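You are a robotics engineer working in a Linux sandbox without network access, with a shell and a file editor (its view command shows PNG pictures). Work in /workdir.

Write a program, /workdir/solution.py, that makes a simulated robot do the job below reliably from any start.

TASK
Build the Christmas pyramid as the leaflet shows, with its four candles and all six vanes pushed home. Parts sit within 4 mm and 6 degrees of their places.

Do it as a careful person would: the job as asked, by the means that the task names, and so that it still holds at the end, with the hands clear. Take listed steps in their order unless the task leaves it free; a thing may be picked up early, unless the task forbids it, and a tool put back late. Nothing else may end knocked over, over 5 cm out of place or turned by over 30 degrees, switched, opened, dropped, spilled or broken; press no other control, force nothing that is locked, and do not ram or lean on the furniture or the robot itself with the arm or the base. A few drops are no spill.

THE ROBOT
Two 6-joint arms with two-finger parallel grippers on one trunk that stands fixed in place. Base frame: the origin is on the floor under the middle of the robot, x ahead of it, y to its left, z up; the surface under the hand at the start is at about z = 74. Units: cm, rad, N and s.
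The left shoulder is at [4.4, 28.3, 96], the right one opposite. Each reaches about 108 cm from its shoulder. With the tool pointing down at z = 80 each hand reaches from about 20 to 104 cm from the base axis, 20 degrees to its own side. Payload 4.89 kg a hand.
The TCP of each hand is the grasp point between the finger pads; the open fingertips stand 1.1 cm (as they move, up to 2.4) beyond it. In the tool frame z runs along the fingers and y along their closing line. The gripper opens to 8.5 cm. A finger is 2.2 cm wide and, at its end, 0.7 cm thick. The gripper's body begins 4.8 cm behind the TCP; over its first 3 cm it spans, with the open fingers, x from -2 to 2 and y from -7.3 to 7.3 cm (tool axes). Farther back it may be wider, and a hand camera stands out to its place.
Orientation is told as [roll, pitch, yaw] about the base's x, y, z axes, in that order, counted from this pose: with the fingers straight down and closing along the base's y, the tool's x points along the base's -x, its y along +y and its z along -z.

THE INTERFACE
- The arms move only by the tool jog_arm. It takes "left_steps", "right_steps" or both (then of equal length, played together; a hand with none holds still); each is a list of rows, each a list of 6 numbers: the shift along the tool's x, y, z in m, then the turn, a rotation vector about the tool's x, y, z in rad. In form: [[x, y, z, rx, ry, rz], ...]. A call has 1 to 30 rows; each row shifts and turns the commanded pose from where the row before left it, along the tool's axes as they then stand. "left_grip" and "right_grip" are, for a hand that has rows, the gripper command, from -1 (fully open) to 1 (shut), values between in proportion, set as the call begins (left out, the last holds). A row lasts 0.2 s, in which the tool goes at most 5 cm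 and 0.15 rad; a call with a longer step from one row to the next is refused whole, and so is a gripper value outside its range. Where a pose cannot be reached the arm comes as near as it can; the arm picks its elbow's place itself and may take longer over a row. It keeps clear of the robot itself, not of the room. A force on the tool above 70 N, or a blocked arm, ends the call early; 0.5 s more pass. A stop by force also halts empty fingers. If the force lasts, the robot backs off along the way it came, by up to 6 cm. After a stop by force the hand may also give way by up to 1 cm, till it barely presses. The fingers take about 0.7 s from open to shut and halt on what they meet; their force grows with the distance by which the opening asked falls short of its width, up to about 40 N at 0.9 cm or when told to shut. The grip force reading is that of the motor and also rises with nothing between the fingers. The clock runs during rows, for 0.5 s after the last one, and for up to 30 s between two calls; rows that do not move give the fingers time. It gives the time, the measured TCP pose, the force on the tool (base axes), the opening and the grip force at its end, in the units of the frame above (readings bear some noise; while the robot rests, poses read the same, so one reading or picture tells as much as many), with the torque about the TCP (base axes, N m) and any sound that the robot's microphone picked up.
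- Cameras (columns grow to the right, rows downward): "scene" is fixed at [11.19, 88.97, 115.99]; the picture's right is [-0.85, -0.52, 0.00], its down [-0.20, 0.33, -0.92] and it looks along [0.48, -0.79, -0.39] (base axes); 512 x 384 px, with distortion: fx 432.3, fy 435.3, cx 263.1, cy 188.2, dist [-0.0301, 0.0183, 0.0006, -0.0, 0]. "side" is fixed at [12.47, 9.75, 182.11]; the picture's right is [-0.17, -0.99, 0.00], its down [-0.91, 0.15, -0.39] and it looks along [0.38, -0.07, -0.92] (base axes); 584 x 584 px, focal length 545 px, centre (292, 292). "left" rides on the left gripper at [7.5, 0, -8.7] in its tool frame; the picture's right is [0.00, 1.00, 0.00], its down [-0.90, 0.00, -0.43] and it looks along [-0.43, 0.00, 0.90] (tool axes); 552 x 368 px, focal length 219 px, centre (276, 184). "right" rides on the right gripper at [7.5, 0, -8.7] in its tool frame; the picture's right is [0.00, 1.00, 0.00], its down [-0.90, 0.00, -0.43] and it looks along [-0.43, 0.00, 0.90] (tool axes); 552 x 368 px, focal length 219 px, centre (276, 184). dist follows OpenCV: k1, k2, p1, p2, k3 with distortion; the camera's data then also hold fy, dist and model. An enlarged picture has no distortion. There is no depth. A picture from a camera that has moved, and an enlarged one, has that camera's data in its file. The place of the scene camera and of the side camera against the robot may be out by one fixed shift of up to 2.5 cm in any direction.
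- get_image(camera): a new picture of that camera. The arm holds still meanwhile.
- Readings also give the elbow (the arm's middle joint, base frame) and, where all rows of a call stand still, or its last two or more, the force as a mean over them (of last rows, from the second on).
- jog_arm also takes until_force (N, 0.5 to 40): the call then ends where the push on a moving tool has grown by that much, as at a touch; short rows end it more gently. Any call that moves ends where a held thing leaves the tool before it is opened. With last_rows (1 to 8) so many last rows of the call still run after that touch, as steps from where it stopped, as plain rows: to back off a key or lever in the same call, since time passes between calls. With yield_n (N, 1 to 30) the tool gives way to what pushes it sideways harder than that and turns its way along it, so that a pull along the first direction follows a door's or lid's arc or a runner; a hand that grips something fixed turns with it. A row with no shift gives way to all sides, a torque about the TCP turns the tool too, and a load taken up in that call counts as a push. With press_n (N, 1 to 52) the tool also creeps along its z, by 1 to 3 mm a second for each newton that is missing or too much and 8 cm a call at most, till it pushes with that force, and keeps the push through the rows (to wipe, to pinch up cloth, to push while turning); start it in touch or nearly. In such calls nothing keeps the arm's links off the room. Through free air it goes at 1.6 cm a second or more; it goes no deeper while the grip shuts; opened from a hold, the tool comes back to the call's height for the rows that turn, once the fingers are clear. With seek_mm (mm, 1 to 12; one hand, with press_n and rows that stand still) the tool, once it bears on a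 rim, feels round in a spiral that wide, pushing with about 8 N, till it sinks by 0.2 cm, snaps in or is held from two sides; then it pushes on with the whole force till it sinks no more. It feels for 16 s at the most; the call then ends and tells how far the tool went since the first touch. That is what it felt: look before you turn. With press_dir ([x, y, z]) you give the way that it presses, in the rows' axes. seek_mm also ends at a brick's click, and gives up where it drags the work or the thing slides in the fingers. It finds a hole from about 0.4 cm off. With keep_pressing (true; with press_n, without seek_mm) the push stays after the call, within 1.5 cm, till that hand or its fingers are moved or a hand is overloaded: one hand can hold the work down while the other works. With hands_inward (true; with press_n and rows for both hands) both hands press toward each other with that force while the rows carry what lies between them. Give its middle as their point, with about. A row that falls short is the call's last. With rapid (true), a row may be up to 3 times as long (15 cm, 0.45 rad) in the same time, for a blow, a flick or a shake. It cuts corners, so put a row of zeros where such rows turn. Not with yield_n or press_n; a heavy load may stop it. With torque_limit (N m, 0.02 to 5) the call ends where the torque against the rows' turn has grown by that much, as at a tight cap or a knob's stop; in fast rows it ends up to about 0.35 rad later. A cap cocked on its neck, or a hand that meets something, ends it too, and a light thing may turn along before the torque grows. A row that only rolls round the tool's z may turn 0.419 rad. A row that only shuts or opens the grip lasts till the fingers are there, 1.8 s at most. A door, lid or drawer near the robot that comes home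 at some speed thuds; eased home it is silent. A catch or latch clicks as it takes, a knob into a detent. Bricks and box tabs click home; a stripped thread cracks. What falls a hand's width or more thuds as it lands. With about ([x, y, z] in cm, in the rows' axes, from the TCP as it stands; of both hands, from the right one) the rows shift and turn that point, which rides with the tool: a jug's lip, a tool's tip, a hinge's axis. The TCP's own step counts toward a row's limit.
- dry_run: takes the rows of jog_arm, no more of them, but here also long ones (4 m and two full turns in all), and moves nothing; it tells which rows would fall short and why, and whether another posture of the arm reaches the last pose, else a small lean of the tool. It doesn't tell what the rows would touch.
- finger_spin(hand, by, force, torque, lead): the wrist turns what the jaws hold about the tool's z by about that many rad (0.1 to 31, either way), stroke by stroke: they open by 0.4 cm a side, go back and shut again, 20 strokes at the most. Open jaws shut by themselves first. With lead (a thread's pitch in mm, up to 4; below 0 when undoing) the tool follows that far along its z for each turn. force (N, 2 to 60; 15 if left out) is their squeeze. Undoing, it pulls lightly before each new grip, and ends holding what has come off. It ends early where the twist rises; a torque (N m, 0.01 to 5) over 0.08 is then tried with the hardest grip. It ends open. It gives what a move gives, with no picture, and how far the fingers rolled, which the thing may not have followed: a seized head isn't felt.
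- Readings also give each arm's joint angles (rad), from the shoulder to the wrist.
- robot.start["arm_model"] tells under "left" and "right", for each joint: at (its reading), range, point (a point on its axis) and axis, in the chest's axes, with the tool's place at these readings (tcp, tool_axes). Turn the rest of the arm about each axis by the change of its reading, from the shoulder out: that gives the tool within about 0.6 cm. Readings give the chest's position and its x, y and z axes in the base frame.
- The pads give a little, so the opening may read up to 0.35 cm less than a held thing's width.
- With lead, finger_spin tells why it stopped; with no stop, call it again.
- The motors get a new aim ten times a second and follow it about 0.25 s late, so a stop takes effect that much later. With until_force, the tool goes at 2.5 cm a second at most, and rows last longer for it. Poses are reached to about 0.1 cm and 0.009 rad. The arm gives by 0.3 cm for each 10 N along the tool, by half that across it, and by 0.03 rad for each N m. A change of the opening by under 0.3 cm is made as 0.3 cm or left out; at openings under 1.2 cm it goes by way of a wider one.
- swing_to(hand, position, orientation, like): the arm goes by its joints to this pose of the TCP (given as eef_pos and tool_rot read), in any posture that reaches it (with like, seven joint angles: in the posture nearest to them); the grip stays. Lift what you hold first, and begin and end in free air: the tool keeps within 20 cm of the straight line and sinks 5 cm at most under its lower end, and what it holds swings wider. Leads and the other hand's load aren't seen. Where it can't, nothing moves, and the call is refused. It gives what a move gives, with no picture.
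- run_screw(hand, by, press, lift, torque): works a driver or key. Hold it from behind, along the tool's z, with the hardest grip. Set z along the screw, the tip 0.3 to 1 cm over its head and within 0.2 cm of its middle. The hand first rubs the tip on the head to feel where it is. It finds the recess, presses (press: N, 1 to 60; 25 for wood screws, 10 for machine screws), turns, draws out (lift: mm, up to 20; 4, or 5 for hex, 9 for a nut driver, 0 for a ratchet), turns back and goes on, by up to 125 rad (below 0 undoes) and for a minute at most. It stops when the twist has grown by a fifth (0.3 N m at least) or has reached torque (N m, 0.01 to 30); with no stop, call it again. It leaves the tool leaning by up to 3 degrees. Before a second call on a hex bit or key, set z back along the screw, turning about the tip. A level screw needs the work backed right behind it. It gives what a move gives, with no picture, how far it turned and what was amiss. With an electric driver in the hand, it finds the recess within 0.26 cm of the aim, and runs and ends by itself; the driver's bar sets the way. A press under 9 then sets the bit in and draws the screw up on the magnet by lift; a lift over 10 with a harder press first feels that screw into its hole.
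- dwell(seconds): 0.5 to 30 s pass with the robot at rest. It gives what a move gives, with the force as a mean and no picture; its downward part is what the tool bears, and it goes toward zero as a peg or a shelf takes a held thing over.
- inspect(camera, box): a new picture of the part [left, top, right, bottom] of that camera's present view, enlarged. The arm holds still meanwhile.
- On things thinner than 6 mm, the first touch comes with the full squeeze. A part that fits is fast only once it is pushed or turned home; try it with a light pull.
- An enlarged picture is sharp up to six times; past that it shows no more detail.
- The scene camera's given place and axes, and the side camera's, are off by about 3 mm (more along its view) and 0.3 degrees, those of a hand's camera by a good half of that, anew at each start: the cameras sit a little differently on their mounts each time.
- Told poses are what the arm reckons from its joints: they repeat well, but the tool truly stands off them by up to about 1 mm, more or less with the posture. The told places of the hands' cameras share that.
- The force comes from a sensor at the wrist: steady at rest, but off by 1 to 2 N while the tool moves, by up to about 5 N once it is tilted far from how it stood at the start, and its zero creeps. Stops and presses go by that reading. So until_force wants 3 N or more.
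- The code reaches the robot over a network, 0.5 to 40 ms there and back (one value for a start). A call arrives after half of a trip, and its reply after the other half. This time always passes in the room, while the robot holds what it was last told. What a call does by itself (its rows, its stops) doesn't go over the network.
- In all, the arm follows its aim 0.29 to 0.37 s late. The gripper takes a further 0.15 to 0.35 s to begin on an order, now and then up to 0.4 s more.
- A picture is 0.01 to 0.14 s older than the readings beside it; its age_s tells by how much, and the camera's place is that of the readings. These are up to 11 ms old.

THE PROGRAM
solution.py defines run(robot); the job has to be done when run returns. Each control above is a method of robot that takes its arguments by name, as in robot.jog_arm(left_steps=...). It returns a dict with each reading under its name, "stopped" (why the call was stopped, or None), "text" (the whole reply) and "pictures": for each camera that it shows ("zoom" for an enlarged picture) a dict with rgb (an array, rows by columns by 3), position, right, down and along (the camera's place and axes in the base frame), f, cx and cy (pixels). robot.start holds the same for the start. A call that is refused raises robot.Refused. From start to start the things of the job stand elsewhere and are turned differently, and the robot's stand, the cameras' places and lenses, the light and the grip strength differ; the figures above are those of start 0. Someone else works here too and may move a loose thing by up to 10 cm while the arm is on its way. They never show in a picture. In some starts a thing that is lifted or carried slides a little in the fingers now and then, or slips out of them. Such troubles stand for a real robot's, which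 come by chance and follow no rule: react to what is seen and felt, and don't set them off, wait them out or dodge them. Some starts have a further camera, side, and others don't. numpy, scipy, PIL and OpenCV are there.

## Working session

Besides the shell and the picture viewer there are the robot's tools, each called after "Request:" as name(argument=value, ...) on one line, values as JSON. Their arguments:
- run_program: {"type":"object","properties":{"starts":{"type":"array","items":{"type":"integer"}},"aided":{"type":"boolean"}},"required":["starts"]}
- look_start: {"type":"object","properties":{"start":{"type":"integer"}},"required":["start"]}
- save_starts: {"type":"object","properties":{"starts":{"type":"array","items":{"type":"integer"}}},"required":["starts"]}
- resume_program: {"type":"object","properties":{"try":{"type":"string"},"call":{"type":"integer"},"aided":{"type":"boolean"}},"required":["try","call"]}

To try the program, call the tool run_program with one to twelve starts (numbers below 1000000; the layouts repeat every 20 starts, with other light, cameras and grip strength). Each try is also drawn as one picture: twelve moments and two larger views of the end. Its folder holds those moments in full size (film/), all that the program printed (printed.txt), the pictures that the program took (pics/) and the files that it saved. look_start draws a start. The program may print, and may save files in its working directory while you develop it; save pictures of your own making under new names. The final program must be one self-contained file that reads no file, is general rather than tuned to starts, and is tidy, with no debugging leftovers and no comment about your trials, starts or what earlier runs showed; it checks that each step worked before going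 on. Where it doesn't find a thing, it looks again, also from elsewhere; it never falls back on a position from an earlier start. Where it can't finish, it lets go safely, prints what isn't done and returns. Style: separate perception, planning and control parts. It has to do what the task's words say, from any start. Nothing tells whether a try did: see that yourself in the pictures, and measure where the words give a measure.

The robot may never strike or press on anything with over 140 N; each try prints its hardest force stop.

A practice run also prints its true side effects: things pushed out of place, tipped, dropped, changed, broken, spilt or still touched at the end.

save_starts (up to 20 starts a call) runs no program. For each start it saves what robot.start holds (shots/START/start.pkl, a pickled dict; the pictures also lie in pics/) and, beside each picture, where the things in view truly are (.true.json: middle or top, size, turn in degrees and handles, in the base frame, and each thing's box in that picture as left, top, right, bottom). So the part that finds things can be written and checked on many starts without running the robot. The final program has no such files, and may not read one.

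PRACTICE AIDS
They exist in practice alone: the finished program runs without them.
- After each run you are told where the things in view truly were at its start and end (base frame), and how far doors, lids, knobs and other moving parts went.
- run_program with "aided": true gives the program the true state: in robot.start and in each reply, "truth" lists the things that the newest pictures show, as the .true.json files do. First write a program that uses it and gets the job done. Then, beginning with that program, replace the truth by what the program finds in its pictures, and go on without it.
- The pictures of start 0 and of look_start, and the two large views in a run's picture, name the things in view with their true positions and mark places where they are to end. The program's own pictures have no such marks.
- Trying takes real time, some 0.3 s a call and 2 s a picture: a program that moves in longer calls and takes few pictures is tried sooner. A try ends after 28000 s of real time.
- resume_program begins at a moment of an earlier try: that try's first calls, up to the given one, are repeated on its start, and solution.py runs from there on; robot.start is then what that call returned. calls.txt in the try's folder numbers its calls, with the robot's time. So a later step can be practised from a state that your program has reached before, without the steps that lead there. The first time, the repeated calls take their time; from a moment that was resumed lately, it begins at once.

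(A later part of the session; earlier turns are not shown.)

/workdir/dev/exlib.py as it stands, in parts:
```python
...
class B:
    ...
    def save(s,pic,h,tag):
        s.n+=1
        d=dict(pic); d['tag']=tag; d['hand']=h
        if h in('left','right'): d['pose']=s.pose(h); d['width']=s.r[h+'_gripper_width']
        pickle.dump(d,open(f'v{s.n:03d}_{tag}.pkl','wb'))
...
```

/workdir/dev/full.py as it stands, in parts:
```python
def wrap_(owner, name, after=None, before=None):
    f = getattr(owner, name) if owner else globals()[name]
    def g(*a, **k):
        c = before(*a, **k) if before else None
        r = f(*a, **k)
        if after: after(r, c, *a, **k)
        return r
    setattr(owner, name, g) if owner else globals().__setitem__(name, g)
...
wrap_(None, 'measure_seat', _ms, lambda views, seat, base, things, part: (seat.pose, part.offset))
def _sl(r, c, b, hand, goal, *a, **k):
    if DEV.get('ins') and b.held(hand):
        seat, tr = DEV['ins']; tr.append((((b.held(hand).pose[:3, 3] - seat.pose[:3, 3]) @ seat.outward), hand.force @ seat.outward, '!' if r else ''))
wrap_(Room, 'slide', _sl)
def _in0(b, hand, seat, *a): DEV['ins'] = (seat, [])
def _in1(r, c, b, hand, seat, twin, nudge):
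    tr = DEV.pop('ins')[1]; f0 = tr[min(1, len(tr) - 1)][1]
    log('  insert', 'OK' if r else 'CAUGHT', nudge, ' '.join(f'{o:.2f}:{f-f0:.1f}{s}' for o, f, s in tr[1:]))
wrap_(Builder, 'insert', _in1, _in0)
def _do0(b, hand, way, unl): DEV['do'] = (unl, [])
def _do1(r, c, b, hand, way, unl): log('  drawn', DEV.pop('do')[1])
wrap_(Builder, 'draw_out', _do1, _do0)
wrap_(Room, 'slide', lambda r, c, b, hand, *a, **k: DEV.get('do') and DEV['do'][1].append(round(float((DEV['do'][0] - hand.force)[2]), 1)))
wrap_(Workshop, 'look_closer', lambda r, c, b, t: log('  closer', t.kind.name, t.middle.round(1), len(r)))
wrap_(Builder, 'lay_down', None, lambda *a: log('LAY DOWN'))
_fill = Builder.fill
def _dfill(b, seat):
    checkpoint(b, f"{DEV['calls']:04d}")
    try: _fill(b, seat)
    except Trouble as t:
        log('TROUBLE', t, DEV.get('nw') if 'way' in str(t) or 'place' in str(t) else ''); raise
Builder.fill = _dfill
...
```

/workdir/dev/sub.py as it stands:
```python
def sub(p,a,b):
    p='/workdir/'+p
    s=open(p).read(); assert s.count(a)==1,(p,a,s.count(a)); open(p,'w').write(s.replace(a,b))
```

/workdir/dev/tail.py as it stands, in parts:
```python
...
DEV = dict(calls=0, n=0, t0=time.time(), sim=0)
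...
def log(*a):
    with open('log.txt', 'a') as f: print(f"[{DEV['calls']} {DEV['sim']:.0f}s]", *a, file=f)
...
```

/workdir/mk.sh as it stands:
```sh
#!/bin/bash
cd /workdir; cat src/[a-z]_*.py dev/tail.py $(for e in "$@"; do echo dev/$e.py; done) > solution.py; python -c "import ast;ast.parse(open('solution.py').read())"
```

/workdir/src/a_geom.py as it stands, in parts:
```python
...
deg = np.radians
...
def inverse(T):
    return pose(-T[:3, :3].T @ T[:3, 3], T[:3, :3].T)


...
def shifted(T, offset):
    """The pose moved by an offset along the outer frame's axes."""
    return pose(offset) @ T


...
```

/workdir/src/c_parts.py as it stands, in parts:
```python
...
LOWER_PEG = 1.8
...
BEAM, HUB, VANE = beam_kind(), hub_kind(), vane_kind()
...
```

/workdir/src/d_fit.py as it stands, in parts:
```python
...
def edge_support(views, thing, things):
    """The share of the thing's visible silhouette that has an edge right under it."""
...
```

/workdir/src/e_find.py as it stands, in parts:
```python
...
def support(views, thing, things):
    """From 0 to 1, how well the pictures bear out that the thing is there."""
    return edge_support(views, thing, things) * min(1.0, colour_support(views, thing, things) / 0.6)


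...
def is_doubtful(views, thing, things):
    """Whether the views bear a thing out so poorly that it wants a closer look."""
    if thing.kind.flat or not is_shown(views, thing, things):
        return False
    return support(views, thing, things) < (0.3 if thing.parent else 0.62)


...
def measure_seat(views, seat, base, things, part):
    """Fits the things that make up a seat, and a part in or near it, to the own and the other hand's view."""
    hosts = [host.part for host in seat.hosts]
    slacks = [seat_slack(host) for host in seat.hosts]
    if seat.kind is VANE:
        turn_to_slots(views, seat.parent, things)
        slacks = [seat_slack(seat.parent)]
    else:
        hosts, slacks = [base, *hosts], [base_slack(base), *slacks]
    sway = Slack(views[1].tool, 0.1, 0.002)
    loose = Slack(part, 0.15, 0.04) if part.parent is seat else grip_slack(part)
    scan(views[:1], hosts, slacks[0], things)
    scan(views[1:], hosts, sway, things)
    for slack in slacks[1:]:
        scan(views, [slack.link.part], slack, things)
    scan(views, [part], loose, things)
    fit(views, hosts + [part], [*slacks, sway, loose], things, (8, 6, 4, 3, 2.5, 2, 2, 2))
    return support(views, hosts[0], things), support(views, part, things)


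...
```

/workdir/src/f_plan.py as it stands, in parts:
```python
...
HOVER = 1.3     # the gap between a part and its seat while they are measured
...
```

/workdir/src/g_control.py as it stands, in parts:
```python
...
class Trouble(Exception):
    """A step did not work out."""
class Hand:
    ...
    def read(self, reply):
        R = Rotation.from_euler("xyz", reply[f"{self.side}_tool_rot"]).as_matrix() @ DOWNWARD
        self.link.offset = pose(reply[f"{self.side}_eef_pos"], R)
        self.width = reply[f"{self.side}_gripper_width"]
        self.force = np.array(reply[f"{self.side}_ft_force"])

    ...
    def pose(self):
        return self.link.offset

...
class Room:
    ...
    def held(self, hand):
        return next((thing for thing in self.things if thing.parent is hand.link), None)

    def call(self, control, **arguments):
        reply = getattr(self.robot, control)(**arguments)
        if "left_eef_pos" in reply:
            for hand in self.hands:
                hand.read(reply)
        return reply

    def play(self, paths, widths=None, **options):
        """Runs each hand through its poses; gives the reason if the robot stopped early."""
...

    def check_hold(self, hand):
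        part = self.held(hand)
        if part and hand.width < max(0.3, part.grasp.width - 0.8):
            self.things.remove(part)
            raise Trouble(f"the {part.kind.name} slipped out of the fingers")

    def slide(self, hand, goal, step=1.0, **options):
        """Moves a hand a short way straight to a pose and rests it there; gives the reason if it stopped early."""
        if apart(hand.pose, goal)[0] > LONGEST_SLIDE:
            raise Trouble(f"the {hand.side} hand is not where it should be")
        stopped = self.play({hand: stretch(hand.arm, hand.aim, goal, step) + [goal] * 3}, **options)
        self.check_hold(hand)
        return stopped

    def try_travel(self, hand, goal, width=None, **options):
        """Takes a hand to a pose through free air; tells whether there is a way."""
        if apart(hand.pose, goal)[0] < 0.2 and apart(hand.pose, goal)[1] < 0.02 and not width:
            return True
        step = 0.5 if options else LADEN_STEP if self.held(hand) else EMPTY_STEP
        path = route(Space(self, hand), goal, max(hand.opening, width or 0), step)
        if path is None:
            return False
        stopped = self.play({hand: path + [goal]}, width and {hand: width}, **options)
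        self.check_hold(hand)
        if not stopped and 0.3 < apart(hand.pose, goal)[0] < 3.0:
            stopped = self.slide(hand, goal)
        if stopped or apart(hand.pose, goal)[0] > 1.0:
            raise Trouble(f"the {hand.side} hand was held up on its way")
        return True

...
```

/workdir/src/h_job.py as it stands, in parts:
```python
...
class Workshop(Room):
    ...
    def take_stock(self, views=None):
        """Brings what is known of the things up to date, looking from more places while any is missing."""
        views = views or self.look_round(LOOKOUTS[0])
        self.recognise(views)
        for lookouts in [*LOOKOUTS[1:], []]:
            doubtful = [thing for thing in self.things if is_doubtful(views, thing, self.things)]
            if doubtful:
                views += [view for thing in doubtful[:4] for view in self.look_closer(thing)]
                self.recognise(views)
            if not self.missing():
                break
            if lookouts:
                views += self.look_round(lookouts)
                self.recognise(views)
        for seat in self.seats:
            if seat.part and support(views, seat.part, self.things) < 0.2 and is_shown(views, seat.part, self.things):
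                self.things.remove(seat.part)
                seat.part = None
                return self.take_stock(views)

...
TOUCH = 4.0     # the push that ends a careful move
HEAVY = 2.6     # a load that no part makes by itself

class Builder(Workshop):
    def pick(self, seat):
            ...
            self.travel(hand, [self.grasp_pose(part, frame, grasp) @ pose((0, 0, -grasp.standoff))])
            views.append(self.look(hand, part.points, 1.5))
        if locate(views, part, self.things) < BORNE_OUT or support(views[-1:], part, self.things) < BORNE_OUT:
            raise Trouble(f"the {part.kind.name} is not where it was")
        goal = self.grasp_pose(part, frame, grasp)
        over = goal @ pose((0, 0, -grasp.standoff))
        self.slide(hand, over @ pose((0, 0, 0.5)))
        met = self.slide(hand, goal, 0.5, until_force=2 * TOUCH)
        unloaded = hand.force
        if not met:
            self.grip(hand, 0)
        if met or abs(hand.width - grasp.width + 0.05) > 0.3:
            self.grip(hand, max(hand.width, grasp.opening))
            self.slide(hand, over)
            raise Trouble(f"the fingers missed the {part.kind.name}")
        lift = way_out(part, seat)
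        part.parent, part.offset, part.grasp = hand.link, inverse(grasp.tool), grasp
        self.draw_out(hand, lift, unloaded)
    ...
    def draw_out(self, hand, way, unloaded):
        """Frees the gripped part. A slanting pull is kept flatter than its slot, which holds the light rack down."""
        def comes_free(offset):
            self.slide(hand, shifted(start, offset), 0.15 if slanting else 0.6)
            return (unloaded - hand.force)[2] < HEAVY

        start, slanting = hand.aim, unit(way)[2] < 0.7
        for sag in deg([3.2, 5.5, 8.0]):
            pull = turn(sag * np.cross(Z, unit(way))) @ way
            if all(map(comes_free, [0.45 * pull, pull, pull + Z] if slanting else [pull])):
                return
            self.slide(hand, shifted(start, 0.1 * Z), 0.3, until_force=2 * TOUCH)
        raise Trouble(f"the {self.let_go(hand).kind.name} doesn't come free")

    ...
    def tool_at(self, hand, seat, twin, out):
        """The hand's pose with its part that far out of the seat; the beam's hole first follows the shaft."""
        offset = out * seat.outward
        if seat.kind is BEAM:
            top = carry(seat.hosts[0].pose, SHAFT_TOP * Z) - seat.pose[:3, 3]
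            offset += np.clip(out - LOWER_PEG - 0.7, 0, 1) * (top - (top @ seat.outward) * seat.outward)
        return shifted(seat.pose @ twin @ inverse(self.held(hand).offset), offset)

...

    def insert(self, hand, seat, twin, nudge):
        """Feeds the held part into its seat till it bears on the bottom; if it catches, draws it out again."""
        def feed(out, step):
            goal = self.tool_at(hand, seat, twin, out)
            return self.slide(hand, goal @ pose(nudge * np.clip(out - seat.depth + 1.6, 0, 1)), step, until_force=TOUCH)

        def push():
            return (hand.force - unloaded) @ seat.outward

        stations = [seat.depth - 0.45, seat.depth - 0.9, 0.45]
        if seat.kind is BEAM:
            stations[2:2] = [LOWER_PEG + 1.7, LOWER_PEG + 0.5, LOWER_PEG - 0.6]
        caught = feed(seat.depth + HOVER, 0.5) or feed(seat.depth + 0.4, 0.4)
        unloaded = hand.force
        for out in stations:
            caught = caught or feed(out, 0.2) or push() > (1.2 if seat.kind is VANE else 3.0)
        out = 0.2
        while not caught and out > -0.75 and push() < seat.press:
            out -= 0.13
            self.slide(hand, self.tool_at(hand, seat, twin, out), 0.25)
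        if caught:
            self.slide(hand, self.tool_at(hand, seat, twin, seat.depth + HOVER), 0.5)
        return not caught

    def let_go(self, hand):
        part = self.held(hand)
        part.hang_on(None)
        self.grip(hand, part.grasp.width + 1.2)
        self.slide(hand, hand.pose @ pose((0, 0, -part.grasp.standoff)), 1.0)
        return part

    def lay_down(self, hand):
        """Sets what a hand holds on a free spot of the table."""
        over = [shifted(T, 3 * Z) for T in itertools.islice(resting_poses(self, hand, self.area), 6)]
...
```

```bash
cd /workdir; sed -n '/^\[195 /,/^\[297 /p' runs/024_start0/log.txt | grep -v "fit base" | cut -c1-170 | head -40; ls runs/024_start1/o04[01]*; python - <<'E'
from PIL import Image
import glob
a=[Image.open(glob.glob(p)[0]) for p in ('runs/024_start1/o0413_meas*','runs/024_start0/o021[01]_meas*')]
M=Image.new('RGB',(max(i.width for i in a),sum(i.height for i in a))); y=0
for i in a: M.paste(i,(0,y)); y+=i.height
M.save('tmp/a.png'); print(M.size)
E
```

```text
[195 368s]   meas candle sup 0.75 0.99 seat [ 0.03  0.   -0.06] [ 0.3 -0.2  0. ] part [-0.03 -0.03  0.07] [-0.   0.3  4.4] SEATED
[195 368s] CHOOSE candle left [47.9 16.  78.3] grasp [0.  0.  6.1] [180.   0. 180.] cpu 0.49
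[197 373s]   fit candle 1 0.98 [-0.09  0.19  0.07] [ 1.1  1.  -0. ]
[199 374s]   fit candle 2 0.98 [ 0.15 -0.15 -0.01] [-1.2 -1.1 -2.5]
[203 384s]   drawn [0.4]
[207 397s]   fit candle 1 0.92 [ 0.08 -0.    0.03] [-0.4 -0.2  0. ]
[211 406s]   meas candle sup 0.63 0.97 seat [ 0.02 -0.02 -0.09] [-0.1 -0.  -0.2] part [-0.01 -0.    0.  ] [-0.2  0.4  0. ] 
[215 414s]   insert CAUGHT [0 0 0] 1.81:0.0 1.18:-0.5! 2.66:-0.2
[217 416s]   fit candle 1 0.93 [-0.05 -0.01  0.12] [-0.2 -0.4 -0. ]
[220 420s]   meas candle sup 0.61 0.97 seat [ 0.03 -0.02 -0.09] [-0.1 -0.  -0.1] part [ 0.05  0.01 -0.13] [0.1 0.5 0. ] 
[224 428s]   insert CAUGHT [0 0 0] 1.71:0.0 1.18:-0.2! 2.65:-0.6
[226 430s]   fit candle 1 0.97 [-0.14 -0.    0.33] [ 0.6 -2.5 -0.1]
[229 435s]   meas candle sup 0.61 0.99 seat [-0.01 -0.   -0.08] [-0.2  0.  -0.1] part [ 0.12 -0.   -0.33] [-0.6  2.3 -0.1] 
[233 444s]   insert CAUGHT [0.1 0.  0. ] 1.76:0.0 1.20:-0.3! 2.66:-0.5
[235 446s]   fit candle 1 0.96 [-0.17 -0.01  0.42] [ 0.6 -2.7 -0.1]
[238 451s]   meas candle sup 0.6 0.99 seat [ 0.01  0.01 -0.07] [-0.1 -0.  -0.1] part [ 0.15  0.   -0.42] [-0.5  2.6 -0.1] 
[242 460s]   insert CAUGHT [-0.1  0.   0. ] 1.74:0.0 1.14:-0.1! 2.70:-0.1
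[244 462s]   fit candle 1 0.92 [-0.01 -0.    0.04] [ 0.  -0.1 -0. ]
[247 466s]   meas candle sup 0.64 0.99 seat [ 0.    0.02 -0.1 ] [-0.1 -0.  -0.2] part [ 0.01 -0.   -0.04] [-0.1  0.2  0. ] 
[251 474s]   insert CAUGHT [0.  0.1 0. ] 1.79:0.0 1.24:0.9! 2.68:-0.2
[253 476s]   fit candle 1 0.9 [-0.02 -0.    0.04] [ 0.1 -0.4 -0. ]
[256 481s]   meas candle sup 0.62 0.99 seat [ 0.06 -0.   -0.09] [-0.1 -0.  -0.1] part [ 0.02  0.   -0.04] [-0.1  0.6  0. ] 
[260 490s]   insert CAUGHT [ 0.  -0.1  0. ] 1.84:0.0 1.18:-0.2! 2.65:-0.2
[260 490s] TROUBLE the candle doesn't go into its seat 
[273 507s] stock 8 missing [] base:[47.7 -2.5 75.7]/0.74 candle rack:[54.4 25.8 74.9]/0.87 vane rack:[ 48.9 -31.5  75.8]/0.85 leaflet:[80.1 -8.3 87.1]/0.86 vane:[ 47.7 -3
[276 533s]   fit candle 1 0.91 [-0.04 -0.    0.1 ] [-0.1 -0.5 -0. ]
[280 541s]   meas candle sup 0.62 0.99 seat [ 0.   -0.01 -0.06] [-0.1 -0.  -0.2] part [ 0.05  0.01 -0.1 ] [0.1 0.4 0. ] 
[290 559s]   insert OK [0 0 0] 1.82:0.0 0.97:-0.1 0.50:0.0 0.50:0.3 0.08:-0.4 0.01:1.3 0.01:4.5 0.00:7.9 0.00:10.3
[292 563s]   [short] left [-0.003 -0.034  0.571] [ 0.1 -0.5  0.5] time: 562.9 | left_eef_pos: [55.14, -7.91, 86.59] | left_tool_rot: [0.012, -0.009, -3.079] | left_ft_for
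[294 563s]   meas candle sup 0.66 0.98 seat [-0.01  0.03 -0.07] [-0.1  0.2 -0. ] part [ 0.04 -0.02  0.02] [ 0.1 -0.4  0.1] SEATED
[294 563s] CHOOSE beam left [43.  47.1 74.7] grasp [0.  0.  2.4] [180.   0. 180.] cpu 0.07
[297 572s]   fit beam 1 0.99 [ 0.02  0.02 -0.06] [-0.8  0.2  0. ]
runs/024_start1/o0401_fit_vane.jpg
runs/024_start1/o0413_meas_vane.jpg
(1104, 736)
```

View /workdir/tmp/a.png

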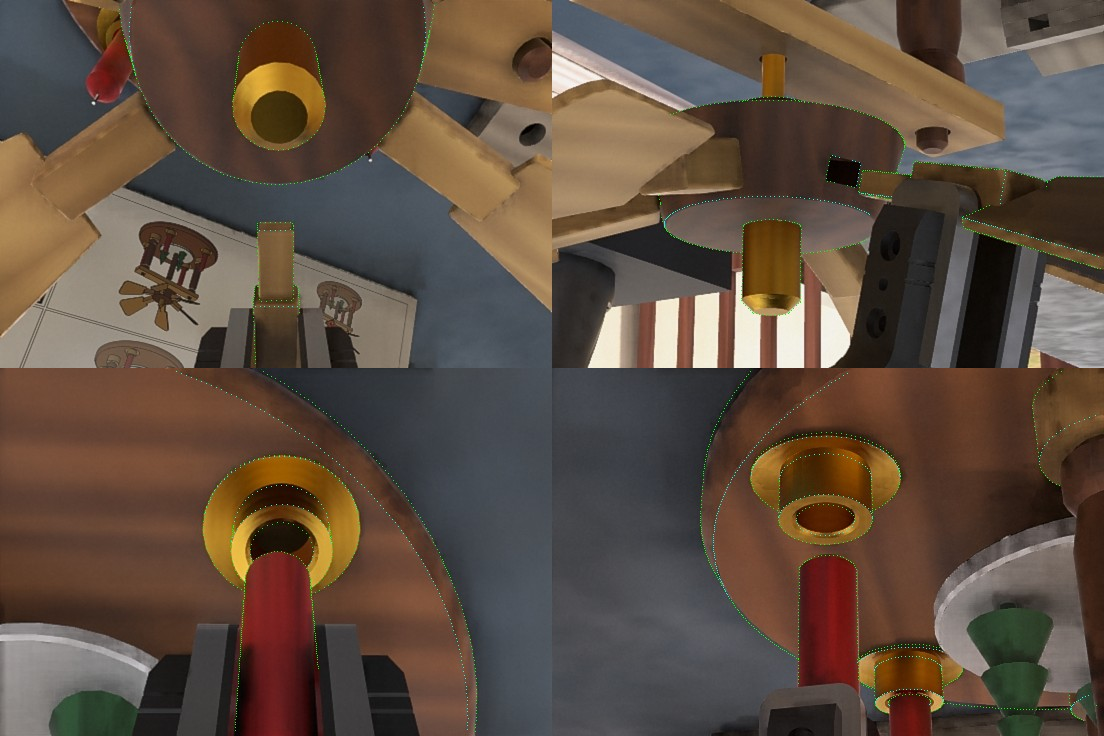

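```bash
cd /workdir; python - <<'E'
exec(open('dev/sub.py').read())
p='src/e_find.py'
sub(p,'''    return support(views, hosts[0], things), support(views, part, things)''','''    return edge_support(views, hosts[0], things), edge_support(views, part, things)''')
p='src/g_control.py'
sub(p,'''    def check_hold(self, hand):''','''    def steady_force(self, hand):
        self.call("dwell", seconds=0.6)
        return hand.force

    def check_hold(self, hand):''')
sub(p,'''    def try_travel(self''','''    def feel_in(self, hand, way, force):
        """Pushes a held part along that way, feeling round for its hole."""
        self.play({hand: [hand.aim] * 5}, press_n=force, seek_mm=2.5, press_dir=(way @ hand.pose[:3, :3]).tolist())
        hand.aim = hand.pose
        self.check_hold(hand)

    def try_travel(self''')
p='src/h_job.py'
sub(p,'''        unloaded = hand.force
        if not met:''','''        unloaded = self.steady_force(hand)
        if not met:''')
sub(p,'''            return (unloaded - hand.force)[2] < HEAVY
''','''            return not slanting or (unloaded - self.steady_force(hand))[2] < HEAVY
''')
sub(p,"deg([3.2, 5.5, 8.0])","deg([4.2, 7.0, 10.0])")
sub(p,"HEAVY = 2.6     # a load that no part makes by itself","HEAVY = 2.4     # the load of a rack that hangs on a vane")
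sub(p,'''            doubtful = [thing for thing in self.things if is_doubtful(views, thing, self.things)]''','''            doubtful = [thing for thing in self.things
                        if thing not in map(self.held, self.hands) and is_doubtful(views, thing, self.things)]''')
s=open('/workdir/'+p).read()
a=s.index('    def insert(self'); b=s.index('    def let_go(self')
s=s[:a]+'''    def insert(self, hand, seat, twin, nudge):
        """Feeds the held part into its seat till it bears on the bottom; if it catches, draws it out again."""
        def feed(out, step):
            aside = nudge * np.clip(out - seat.depth + 1.6, 0, 1)
            return self.slide(hand, self.tool_at(hand, seat, twin, out) @ pose(aside), step, until_force=limit)

        def push():
            return (self.steady_force(hand) - unloaded) @ seat.outward

        def stands_out():
            return (self.held(hand).pose - seat.pose)[:3, 3] @ seat.outward

        limit, snag = (TOUCH, 1.2) if seat.kind is VANE else (2 * TOUCH, 3.0)
        stations = [seat.depth - 0.45, seat.depth - 0.9, 0.45]
        if seat.kind is BEAM:
            stations[2:2] = [LOWER_PEG + 1.7, LOWER_PEG + 0.5, LOWER_PEG - 0.6]
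        if feed(seat.depth + HOVER, 0.5) or feed(seat.depth + 0.4, 0.4):
            raise Trouble(f"something is in the way of the {seat.kind.name}")
        unloaded = self.steady_force(hand)
        if not any(feed(out, 0.2) or push() > snag for out in stations):
            for out in np.arange(0.07, -0.8, -0.13):
                self.slide(hand, self.tool_at(hand, seat, twin, out), 0.25)
                if push() > seat.press:
                    break
            return True
        for _ in range(0 if seat.kind is VANE else 2):
            self.feel_in(hand, -seat.outward, 2 * TOUCH)
            if stands_out() < 0.25:
                return True
        self.slide(hand, shifted(hand.aim, (seat.depth + HOVER - stands_out()) * seat.outward), 0.5)
        return False

'''+s[b:]
open('/workdir/'+p,'w').write(s)
p='dev/full.py'
s=open('/workdir/'+p).read()
a=s.index('def _sl('); b=s.index("wrap_(Builder, 'insert'")
s=s[:a]+'''def _sl(r, c, b, hand, goal, *a, **k):
    if DEV.get('ins') and b.held(hand):
        seat, tr = DEV['ins']; o = (b.held(hand).pose[:3, 3] - seat.pose[:3, 3]) @ seat.outward
        e = (inverse(seat.pose) @ b.held(hand).pose)[:3, 3]; e = e[1:] if seat.kind is VANE else e[:2]
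        tr.append(f' {o:.2f}' + (f'({e[0]:.2f},{e[1]:.2f})' if len(tr) in (1, 3) else '') + ('!' if r else ''))
wrap_(Room, 'slide', _sl)
def _sf(r, c, b, hand):
    if DEV.get('ins'):
        seat, tr = DEV['ins']; f = hand.force @ seat.outward; DEV.setdefault('f0', f); tr.append(f":{f - DEV['f0']:.1f}")
    if DEV.get('do'): DEV['do'][1].append(round(float((DEV['do'][0] - hand.force)[2]), 1))
wrap_(Room, 'steady_force', _sf)
def _fi(r, c, b, hand, way, force):
    log('  [seek]', ((hand.pose - c)[:3, 3]).round(2), [l for l in DEV['last']['text'].split('\\n') if ':' not in l[:26] or 'stop' in l][:3], DEV['last'].get('stopped'))
wrap_(Room, 'feel_in', _fi, lambda b, hand, *a: hand.pose)
def _in0(b, hand, seat, *a): DEV['ins'] = (seat, []); DEV.pop('f0', 0)
def _in1(r, c, b, hand, seat, twin, nudge):
    log('  insert', seat.kind.name, 'OK' if r else 'CAUGHT', nudge, ''.join(DEV.pop('ins')[1][1:]))
'''+s[b:]
s=s.replace("wrap_(Room, 'slide', lambda r, c, b, hand, *a, **k: DEV.get('do') and DEV['do'][1].append(round(float((DEV['do'][0] - hand.force)[2]), 1)))\n","")
s=s.replace("log('  drawn', DEV.pop('do')[1])","(lambda l: l and log('  drawn', l))(DEV.pop('do')[1])")
s=s.replace("        log('TROUBLE', t,","        DEV.pop('ins', 0); DEV.pop('do', 0); log('TROUBLE', t,")
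open('/workdir/'+p,'w').write(s)
E
cat > dev/sum.sh <<'E'
#!/bin/bash
# short summary of a run's logs
cd /workdir; for d in runs/$1_*; do echo "== $d: $(grep -c 'insert.*OK' $d/log.txt) ok, $(grep -c CAUGHT $d/log.txt) caught; $(tail -1 $d/log.txt | cut -c1-200)"; grep -h "TROUBLE\|\[stop\|short\|closer\|seek\|LAY\|slow\|snd" $d/log.txt | cut -c1-${2:-150} | head -${3:-14}; done
E
chmod +x dev/sum.sh; ./mk.sh full
```

```text
(no output)
```

Request:
run_program(starts=[2,3,4,5])

```text
start 2: the program ran to its end; ended at 1818 s after 832 calls; force stops 0; side effects: none; picture: runs/025_start2/film.png
truly, at the start (base frame, cm): pyramid base middle [44.8, -7.1, 75.7], turned -78.0 degrees; pyramid turntable middle [51.5, 41.0, 82.4], turned 174.0 degrees; turned pillar middle [53.5, 18.5, 81.3], turned 180.0 degrees; turned pillar middle [53.5, 12.0, 81.3], turned 180.0 degrees; thin candle middle [40.5, 30.5, 78.3], turned -180.0 degrees; thin candle middle [40.5, 24.3, 78.3], turned -180.0 degrees; thin candle middle [40.5, 18.1, 78.3], turned -180.0 degrees; thin candle middle [40.5, 11.9, 78.3], turned -180.0 degrees; cross beam middle [32.0, 23.6, 74.6], turned -108.0 degrees; rotor hub middle [35.1, -39.6, 77.5], turned -175.0 degrees; rotor vane middle [41.7, -33.0, 78.0], turned 95.0 degrees; rotor vane middle [48.9, -32.3, 78.0], turned 95.0 degrees; rotor vane middle [56.0, -31.7, 78.0], turned 95.0 degrees; rotor vane middle [42.8, -44.9, 78.0], turned -85.0 degrees; rotor vane middle [50.0, -44.3, 78.0], turned -85.0 degrees; rotor vane middle [57.2, -43.6, 78.0], turned -85.0 degrees
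truly, at the end (base frame, cm): pyramid base middle [44.9, -7.1, 75.7], turned -78.0 degrees; pyramid turntable middle [44.9, -7.1, 84.2], turned 123.0 degrees; turned pillar middle [43.3, 0.2, 82.5], turned -171.0 degrees; turned pillar middle [46.4, -14.4, 82.5], turned 144.0 degrees; thin candle middle [37.0, -2.7, 79.5], turned 137.0 degrees; thin candle middle [50.3, 0.1, 79.5], turned 160.0 degrees; thin candle middle [39.5, -14.4, 79.5], turned -133.0 degrees; thin candle middle [52.8, -11.5, 79.5], turned 39.0 degrees; cross beam middle [44.8, -7.1, 88.1], turned 102.0 degrees; rotor hub middle [44.9, -7.1, 92.9], turned -124.0 degrees; rotor vane middle [42.0, -1.2, 93.7], turned 116.0 degrees; rotor vane middle [51.5, -7.7, 93.7], turned -5.0 degrees; rotor vane middle [47.6, -13.1, 93.7], turned -66.0 degrees; rotor vane middle [38.3, -6.7, 93.7], turned 177.0 degrees; rotor vane middle [41.3, -12.7, 93.7], turned -122.0 degrees; rotor vane middle [48.6, -1.7, 93.7], turned 56.0 degrees
Setback: the left hand was held up on its way.
Setback: the left hand was held up on its way.
Setback: the left hand was held up on its way.
Setback: the left hand was held up on its way.
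Setback: the vane can't be lined up with its seat.
Setback: the right hand finds no free way.
Setback: there is no vane that a hand can take to its place.
Setback: the vane can't be lined up with its seat.
The pyramid is built.

start 3: the program ran to its end; ended at 1198 s after 695 calls; force stops 0; side effects: none; picture: runs/025_start3/film.png
truly, at the start (base frame, cm): pyramid base middle [41.7, 4.8, 75.7], turned -85.0 degrees; pyramid turntable middle [27.6, 51.4, 82.4], turned 54.0 degrees; turned pillar middle [48.5, 28.5, 81.3], turned 180.0 degrees; turned pillar middle [48.5, 22.0, 81.3], turned 180.0 degrees; thin candle middle [35.5, 40.5, 78.3], turned 180.0 degrees; thin candle middle [35.5, 34.3, 78.3], turned 180.0 degrees; thin candle middle [35.5, 28.1, 78.3], turned 180.0 degrees; thin candle middle [35.5, 21.9, 78.3], turned 180.0 degrees; cross beam middle [25.2, 31.5, 74.6], turned -73.0 degrees; rotor hub middle [33.3, -22.8, 77.5], turned 176.0 degrees; rotor vane middle [40.9, -17.3, 78.0], turned 86.0 degrees; rotor vane middle [48.1, -17.7, 78.0], turned 86.0 degrees; rotor vane middle [55.3, -18.2, 78.0], turned 86.0 degrees; rotor vane middle [40.1, -29.2, 78.0], turned -94.0 degrees; rotor vane middle [47.3, -29.7, 78.0], turned -94.0 degrees; rotor vane middle [54.5, -30.2, 78.0], turned -94.0 degrees
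truly, at the end (base frame, cm): pyramid base middle [41.8, 4.8, 75.7], turned -85.0 degrees; pyramid turntable middle [41.8, 4.8, 84.2], turned -32.0 degrees; turned pillar middle [41.2, 12.3, 82.5], turned 76.0 degrees; turned pillar middle [42.3, -2.6, 82.5], turned 134.0 degrees; thin candle middle [49.0, -0.6, 79.5], turned 117.0 degrees; thin candle middle [35.5, -1.7, 79.5], turned 139.0 degrees; thin candle middle [48.1, 11.3, 79.5], turned 143.0 degrees; thin candle middle [34.5, 10.3, 79.5], turned -163.0 degrees; cross beam middle [41.7, 4.8, 88.1], turned -86.0 degrees; rotor hub middle [41.8, 4.8, 92.9], turned -160.0 degrees; rotor vane middle [40.6, -1.6, 93.7], turned -100.0 degrees; rotor vane middle [36.9, 9.2, 93.7], turned 138.0 degrees; rotor vane middle [48.0, 6.9, 93.7], turned 18.0 degrees; rotor vane middle [35.6, 2.5, 93.7], turned -159.0 degrees; rotor vane middle [43.0, 11.3, 93.7], turned 79.0 degrees; rotor vane middle [46.7, 0.5, 93.7], turned -42.0 degrees
Setback: the vane doesn't come free.
The pyramid is built.

start 4: the program ran to its end; ended at 806 s after 423 calls; force stops 0; side effects: none; picture: runs/025_start4/film.png
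truly, at the start (base frame, cm): pyramid base middle [44.1, 6.0, 75.7], turned 90.0 degrees; pyramid turntable middle [55.0, 49.1, 82.3], turned -110.0 degrees; turned pillar middle [55.0, 30.3, 81.3], turned -179.0 degrees; turned pillar middle [55.2, 23.8, 81.3], turned -179.0 degrees; thin candle middle [41.7, 42.0, 78.3], turned -179.0 degrees; thin candle middle [41.9, 35.8, 78.3], turned -179.0 degrees; thin candle middle [42.0, 29.6, 78.3], turned -179.0 degrees; thin candle middle [42.2, 23.4, 78.3], turned -179.0 degrees; cross beam middle [23.3, 39.9, 74.6], turned 101.0 degrees; rotor hub middle [25.3, -11.1, 76.7], turned 78.0 degrees; rotor vane middle [36.0, -22.9, 78.0], turned 100.0 degrees; rotor vane middle [43.1, -21.6, 78.0], turned 100.0 degrees; rotor vane middle [50.2, -20.3, 78.0], turned 100.0 degrees; rotor vane middle [38.2, -34.6, 78.0], turned -80.0 degrees; rotor vane middle [45.3, -33.4, 78.0], turned -80.0 degrees; rotor vane middle [52.3, -32.1, 78.0], turned -80.0 degrees
truly, at the end (base frame, cm): pyramid base middle [44.1, 6.0, 75.7], turned 90.0 degrees; pyramid turntable middle [44.1, 6.0, 84.2], turned -168.0 degrees; turned pillar middle [44.1, 13.5, 82.5], turned 76.0 degrees; turned pillar middle [44.2, -1.5, 82.5], turned -112.0 degrees; thin candle middle [51.0, 0.0, 79.5], turned -25.0 degrees; thin candle middle [37.3, 11.9, 79.5], turned 132.0 degrees; thin candle middle [50.9, 12.0, 79.5], turned 140.0 degrees; thin candle middle [37.4, -0.1, 79.5], turned -174.0 degrees; cross beam middle [23.3, 39.9, 74.6], turned 101.0 degrees; rotor hub middle [25.3, -11.1, 76.7], turned 78.0 degrees; rotor vane middle [36.0, -22.9, 78.0], turned 100.0 degrees; rotor vane middle [43.1, -21.6, 78.0], turned 100.0 degrees; rotor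 vane middle [50.2, -20.3, 78.0], turned 100.0 degrees; rotor vane middle [38.2, -34.6, 78.0], turned -80.0 degrees; rotor vane middle [45.3, -33.4, 78.0], turned -80.0 degrees; rotor vane middle [52.3, -32.1, 78.0], turned -80.0 degrees
Setback: there is no beam that a hand can take to its place.
Setback: there is no beam that a hand can take to its place.
Setback: there is no beam that a hand can take to its place.
Setback: there is no beam that a hand can take to its place.
Setback: there is no beam that a hand can take to its place.
Setback: there is no beam that a hand can take to its place.
Setback: there is no beam that a hand can take to its place.
Setback: there is no beam that a hand can take to its place.
Setback: there is no beam that a hand can take to its place.
Setback: there is no beam that a hand can take to its place.
Setback: there is no beam that a hand can take to its place.
Setback: there is no beam that a hand can take to its place.
Setback: there is no beam that a hand can take to its place.
Not done: still to go in: beam, hub, vane, vane, vane, vane, vane, vane.

start 5: the program ran to its end; ended at 1301 s after 731 calls; force stops 0; side effects: none; picture: runs/025_start5/film.png
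truly, at the start (base frame, cm): pyramid base middle [41.5, 1.1, 75.7], turned -91.0 degrees; pyramid turntable middle [61.2, 40.5, 82.1], turned 98.0 degrees; turned pillar middle [51.5, 28.4, 81.3], turned 175.0 degrees; turned pillar middle [50.9, 21.9, 81.3], turned 175.0 degrees; thin candle middle [39.5, 41.4, 78.3], turned 175.0 degrees; thin candle middle [39.0, 35.3, 78.3], turned 175.0 degrees; thin candle middle [38.5, 29.1, 78.3], turned 175.0 degrees; thin candle middle [38.0, 22.9, 78.3], turned 175.0 degrees; cross beam middle [26.8, 27.7, 74.6], turned 68.0 degrees; rotor hub middle [35.6, -28.6, 77.5], turned -169.0 degrees; rotor vane middle [41.6, -21.4, 78.0], turned 101.0 degrees; rotor vane middle [48.7, -20.0, 78.0], turned 101.0 degrees; rotor vane middle [55.7, -18.7, 78.0], turned 101.0 degrees; rotor vane middle [43.8, -33.1, 78.0], turned -79.0 degrees; rotor vane middle [50.9, -31.8, 78.0], turned -79.0 degrees; rotor vane middle [57.9, -30.5, 78.0], turned -79.0 degrees
truly, at the end (base frame, cm): pyramid base middle [41.6, 1.1, 75.7], turned -91.0 degrees; pyramid turntable middle [41.6, 1.1, 84.2], turned 55.0 degrees; turned pillar middle [41.5, -6.4, 82.5], turned -74.0 degrees; turned pillar middle [41.7, 8.6, 82.5], turned 130.0 degrees; thin candle middle [48.5, 7.0, 79.5], turned 108.0 degrees; thin candle middle [34.9, 7.2, 79.5], turned 169.0 degrees; thin candle middle [48.3, -5.0, 79.5], turned 156.0 degrees; thin candle middle [34.7, -4.8, 79.5], turned 177.0 degrees; cross beam middle [41.6, 1.1, 88.1], turned 89.0 degrees; rotor hub middle [41.6, 1.1, 92.9], turned -140.0 degrees; rotor vane middle [40.3, 7.6, 93.7], turned 101.0 degrees; rotor vane middle [35.4, 3.3, 93.7], turned 160.0 degrees; rotor vane middle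 [36.6, -3.3, 93.7], turned -138.0 degrees; rotor vane middle [42.7, -5.4, 93.7], turned -80.0 degrees; rotor vane middle [47.7, -1.2, 93.7], turned -21.0 degrees; rotor vane middle [46.6, 5.3, 93.7], turned 40.0 degrees
Setback: the vane doesn't go into its seat.
The pyramid is built.
```

```bash
cd /workdir; dev/sum.sh 025 230 12; grep -h "insert vane" runs/025*/log.txt | cut -d' ' -f6- | cut -c1-130 | head -70
```

```text
== runs/025_start2: 15 ok, 2 caught; [832 1818s] END cpu 547.45 real 2292.43
[267 471s]   [short] left [ 0.58  -1.016 -0.114] [-0.2 -0.2  8.5] time: 470.8 | left_eef_pos: [25.53, 24.93, 83.57] | left_tool_rot: [-0.067, -0.009, 1.121] | left_ft_force: [-0.5, -0.6, 0.4] | left_wrist_torque: [0.1, -0.07, 0.0]
[268 473s]   [short] left [ 0.577 -1.026 -0.113] [-0.3 -0.2  8.5] time: 473.3 | left_eef_pos: [25.54, 24.93, 83.57] | left_tool_rot: [-0.065, -0.009, 1.121] | left_ft_force: [-0.1, 0.0, 0.2] | left_mean force: [-0.22, -0.4, 0.39] 
[268 473s] TROUBLE the left hand was held up on its way ('left', '[54.85 18.94 96.9 ] [-179.7    0.5  167.7]', '->', '[53.358 12.215 92.186] [-179.6    0.1  168. ]')
[281 505s]   [short] left [ 0.002 -0.931 -1.025] [ 0.7 -0.2  3. ] time: 505.0 | left_eef_pos: [25.54, 25.49, 84.5] | left_tool_rot: [-0.082, -0.007, 1.218] | left_ft_force: [0.5, -0.5, 0.1] | left_wrist_torque: [0.08, 0.08, 0.01] 
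[282 506s]   [short] left [-0.04  -0.892 -0.947] [ 0.7 -0.2  2.6] time: 506.1 | left_eef_pos: [25.52, 25.54, 84.42] | left_tool_rot: [-0.082, -0.007, 1.225] | left_ft_force: [-0.2, 0.0, 0.3] | left_wrist_torque: [0.02, -0.01, 0.0]
[282 506s] TROUBLE the left hand was held up on its way ('left', '[54.85 18.94 96.9 ] [-179.7    0.5  167.7]', '->', '[53.358 12.215 92.186] [-179.6    0.1  168. ]')
[295 536s]   [short] left [ 0.02  -1.262 -1.286] [ 0.4 -0.3  4. ] time: 535.8 | left_eef_pos: [25.7, 25.38, 84.69] | left_tool_rot: [-0.091, -0.009, 1.202] | left_ft_force: [-0.5, -0.6, 0.6] | left_wrist_torque: [0.09, -0.05, 0.01
[296 537s]   [short] left [ 0.029 -1.265 -1.286] [ 0.4 -0.3  4. ] time: 536.7 | left_eef_pos: [25.7, 25.37, 84.69] | left_tool_rot: [-0.091, -0.008, 1.201] | left_ft_force: [-0.5, -0.2, 0.6] | left_wrist_torque: [0.04, -0.05, 0.0]
[296 537s] TROUBLE the left hand was held up on its way ('left', '[54.85 18.94 96.9 ] [-179.7    0.5  167.7]', '->', '[53.358 12.215 92.186] [-179.6    0.1  168. ]')
[309 565s]   [short] left [ 0.053 -1.354 -1.425] [ 1.  -0.5  4.3] time: 565.0 | left_eef_pos: [25.75, 25.38, 84.87] | left_tool_rot: [-0.103, -0.012, 1.196] | left_ft_force: [-0.5, -0.1, 0.6] | left_wrist_torque: [0.03, -0.04, -0.
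[310 566s]   [short] left [ 0.034 -1.347 -1.415] [ 0.9 -0.5  4.4] time: 566.1 | left_eef_pos: [25.75, 25.4, 84.86] | left_tool_rot: [-0.101, -0.012, 1.195] | left_ft_force: [-0.7, 0.0, 0.1] | left_wrist_torque: [0.01, -0.09, -0.01
[310 566s] TROUBLE the left hand was held up on its way ('left', '[54.85 18.94 96.9 ] [-179.7    0.5  167.7]', '->', '[53.358 12.215 92.186] [-179.6    0.1  168. ]')
== runs/025_start3: 15 ok, 7 caught; [695 1198s] END cpu 109.93 real 1327.97
[519 886s] TROUBLE the vane doesn't come free 
== runs/025_start4: 7 ok, 0 caught; [423 806s] END cpu 266.18 real 978.13
[265 458s] TROUBLE there is no beam that a hand can take to its place ('left', '[41.58 41.87 83.77] [-179.9   -0.3 -153. ]', '->', '[50.812  0.058 91.535] [-180.    -0.1    0.6]')
[277 474s] TROUBLE there is no beam that a hand can take to its place ('left', '[41.58 41.87 83.77] [-179.9   -0.3 -153. ]', '->', '[50.812  0.058 91.535] [-180.    -0.1    0.6]')
[289 499s] TROUBLE there is no beam that a hand can take to its place ('left', '[41.58 41.87 83.77] [-179.9   -0.3 -153. ]', '->', '[50.812  0.058 91.535] [-180.    -0.1    0.6]')
[301 525s] TROUBLE there is no beam that a hand can take to its place ('left', '[41.58 41.87 83.77] [-179.9   -0.3 -153. ]', '->', '[50.812  0.058 91.535] [-180.    -0.1    0.6]')
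[313 549s] TROUBLE there is no beam that a hand can take to its place ('left', '[41.58 41.87 83.77] [-179.9   -0.3 -153. ]', '->', '[50.812  0.058 91.535] [-180.    -0.1    0.6]')
[325 574s] TROUBLE there is no beam that a hand can take to its place ('left', '[41.58 41.87 83.77] [-179.9   -0.3 -153. ]', '->', '[50.812  0.058 91.535] [-180.    -0.1    0.6]')
[337 598s] TROUBLE there is no beam that a hand can take to its place ('left', '[41.58 41.87 83.77] [-179.9   -0.3 -153. ]', '->', '[50.812  0.058 91.535] [-180.    -0.1    0.6]')
[361 649s] TROUBLE there is no beam that a hand can take to its place ('left', '[41.58 41.87 83.77] [-179.9   -0.3 -153. ]', '->', '[50.812  0.058 91.535] [-180.    -0.1    0.6]')
[373 681s] TROUBLE there is no beam that a hand can take to its place ('left', '[41.58 41.87 83.77] [-179.9   -0.3 -153. ]', '->', '[50.812  0.058 91.535] [-180.    -0.1    0.6]')
[385 706s] TROUBLE there is no beam that a hand can take to its place ('left', '[41.58 41.87 83.77] [-179.9   -0.3 -153. ]', '->', '[50.812  0.058 91.535] [-180.    -0.1    0.6]')
[397 733s] TROUBLE there is no beam that a hand can take to its place ('left', '[41.58 41.87 83.77] [-179.9   -0.3 -153. ]', '->', '[50.812  0.058 91.535] [-180.    -0.1    0.6]')
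[409 759s] TROUBLE there is no beam that a hand can take to its place ('left', '[41.58 41.87 83.77] [-179.9   -0.3 -153. ]', '->', '[50.812  0.058 91.535] [-180.    -0.1    0.6]')
== runs/025_start5: 15 ok, 9 caught; [731 1301s] END cpu 114.34 real 1464.07
[650 1147s] TROUBLE the vane doesn't go into its seat 
vane CAUGHT [0 0 0]  2.41(-0.04,-0.03):0.0 1.57(0.02,0.04):2.1 3.27
vane OK [0 0 0]  2.41(0.06,0.04):0.0 1.54(-0.01,-0.03):0.7 1.13:0.3 0.48:0.2 0.04:0.4 -0.01:0.2 -0.20:1.7
vane CAUGHT [0 0 0]  2.42(0.08,-0.02):0.0 1.64(-0.04,0.03):-0.1 1.26! 3.27
vane OK [0 0 0]  2.41(-0.06,-0.02):0.0 1.51(-0.03,0.01):0.5 1.10:0.3 0.48:0.6 0.02:-0.4 -0.06:-0.4 -0.16:-0.1 -0.34:1.6
vane OK [0 0 0]  2.40(-0.04,0.04):0.0 1.60(-0.03,0.06):-0.1 1.11:0.2 0.50:-0.0 0.13:-0.4 -0.01:-0.4 -0.14:0.4 -0.30:1.2
vane OK [0 0 0]  2.38(0.02,0.01):0.0 1.56(-0.00,0.03):0.6 1.09:-0.1 0.44:-0.4 0.08:-0.4 -0.05:-0.8 -0.12:0.4 -0.25:0.7 -0.45:2.3
vane OK [0 0 0]  2.38(-0.01,-0.03):0.0 1.58(-0.00,0.04):-0.8 1.10:-0.9 0.43:-1.0 0.09:0.3 -0.05:-0.5 -0.13:-0.3 -0.29:1.5
vane OK [0 0 0]  2.36(-0.05,0.00):0.0 1.52(-0.08,-0.05):0.3 1.07:0.2 0.50:0.4 0.06:-0.4 -0.03:-0.3 -0.17:1.1
vane CAUGHT [0 0 0]  2.37(0.00,-0.02):0.0 1.55(0.07,0.05):1.7 3.28
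vane OK [0 0 0]  2.43(0.02,0.00):0.0 1.60(-0.00,-0.04):-0.3 1.13:-0.1 0.49:0.9 0.06:-0.5 -0.04:0.5 -0.17:1.4
vane CAUGHT [0 0 0]  2.42(-0.05,-0.00):0.0 1.58(-0.02,-0.00):1.1 1.17:1.2 3.16
vane OK [0 0 0]  2.45(-0.06,-0.01):0.0 1.57(0.01,0.01):-0.6 1.13:0.3 0.45:-0.8 0.09:0.4 -0.08:0.3 -0.19:0.8 -0.26:1.5
vane CAUGHT [0 0 0]  2.41(0.03,-0.04):0.0 1.54(0.02,0.04):2.2 3.29
vane OK [0 0 0]  2.35(0.00,0.02):0.0 1.50(0.03,0.02):-0.8 1.10:-1.2 0.44:-0.8 0.08:1.1
vane CAUGHT [0 0 0]  2.41(0.02,-0.02):0.0 1.56(-0.02,0.02):0.9 1.37! 3.27
vane CAUGHT [0 0 0]  2.39(-0.04,-0.02):0.0 1.60(-0.01,-0.03):1.1 1.19:3.0 3.14
vane OK [ 0.   0.  -0.1]  2.37(-0.06,0.06):0.0 1.53(-0.05,0.07):0.7 1.09:0.3 0.46:0.2 0.09:0.8 -0.01:1.6
vane OK [0 0 0]  2.42(0.04,0.00):0.0 1.54(0.01,-0.02):-0.1 1.08:-0.3 0.40:-0.1 0.04:0.2 -0.02:0.6 -0.17:0.6 -0.26:2.8
vane CAUGHT [0 0 0]  2.39(-0.03,-0.03):0.0 1.58(-0.01,0.03):-0.5 1.36! 3.27
vane CAUGHT [0 0 0]  2.42(0.02,-0.06):0.0 1.54(0.00,0.03)! 3.28
vane OK [ 0.   0.  -0.1]  2.39(-0.03,0.17):0.0 1.51(0.00,0.14):0.3 1.13:0.3 0.48:0.4 0.10:-0.2 -0.11:1.3
vane OK [0 0 0]  2.44(0.01,0.01):0.0 1.51(-0.01,0.08):0.1 1.15:-0.1 0.46:-0.1 0.09:-0.3 -0.05:-0.4 -0.15:0.9 -0.26:1.6
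vane CAUGHT [0 0 0]  2.46(-0.01,-0.01):0.0 1.61(-0.02,0.09):0.5 1.33! 3.28
vane OK [0 0 0]  2.40(-0.04,-0.02):0.0 1.59(-0.03,0.04):0.3 1.13:0.5 0.51:0.6 0.10:-0.0 -0.04:0.2 -0.15:0.2 -0.28:1.6
vane OK [0 0 0]  2.48(0.09,0.04):0.0 1.64(0.05,0.03):-0.7 1.20:-0.6 0.48:-0.3 0.12:-0.4 -0.02:-0.5 -0.17:-0.8 -0.31:-0.3 -0.40:0.5
vane CAUGHT [0 0 0]  2.44(-0.05,0.04):0.0 1.61(-0.02,-0.01):0.4 1.31! 3.29
vane CAUGHT [0 0 0]  2.44(0.06,-0.03):0.0 1.60(0.05,-0.02):1.9 3.32
vane OK [ 0.   0.  -0.1]  2.41(0.03,0.04):0.0 1.55(0.06,0.10):-0.0 1.08:0.0 0.44:0.2 0.08:-0.1 -0.01:0.3 -0.16:0.9 -0.33:1.2
vane CAUGHT [0 0 0]  2.48(0.00,0.01):0.0 1.59(0.02,0.05):1.7 3.30
vane CAUGHT [0 0 0]  2.45(-0.02,-0.01):0.0 1.55(0.01,0.01):-0.1 1.12:-0.4 0.67! 3.32
vane CAUGHT [ 0.   0.  -0.1]  2.37(-0.00,0.10):0.0 1.55(0.06,0.12):-0.2 1.14:-0.2 0.51:1.6 3.26
vane CAUGHT [0.  0.  0.1]  2.41(0.05,-0.07):0.0 1.73(0.01,0.01)! 3.32
vane CAUGHT [0.  0.1 0. ]  2.47(-0.08,0.01):0.0 1.66(-0.13,0.05):1.9 3.20
vane CAUGHT [ 0.  -0.1  0. ]  2.40(0.10,-0.09):0.0 1.57(0.14,0.12):1.7 3.26
vane OK [0 0 0]  2.40(0.01,-0.04):0.0 1.54(-0.05,0.01):0.0 1.07:0.8 0.45:1.0 0.05:0.6 -0.06:1.0 -0.15:1.9
vane OK [0 0 0]  2.45(0.01,-0.05):0.0 1.58(-0.01,0.00):-0.1 1.07:-0.2 0.46:0.0 0.04:-0.1 -0.05:0.9 -0.16:0.9 -0.25:1.2
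```

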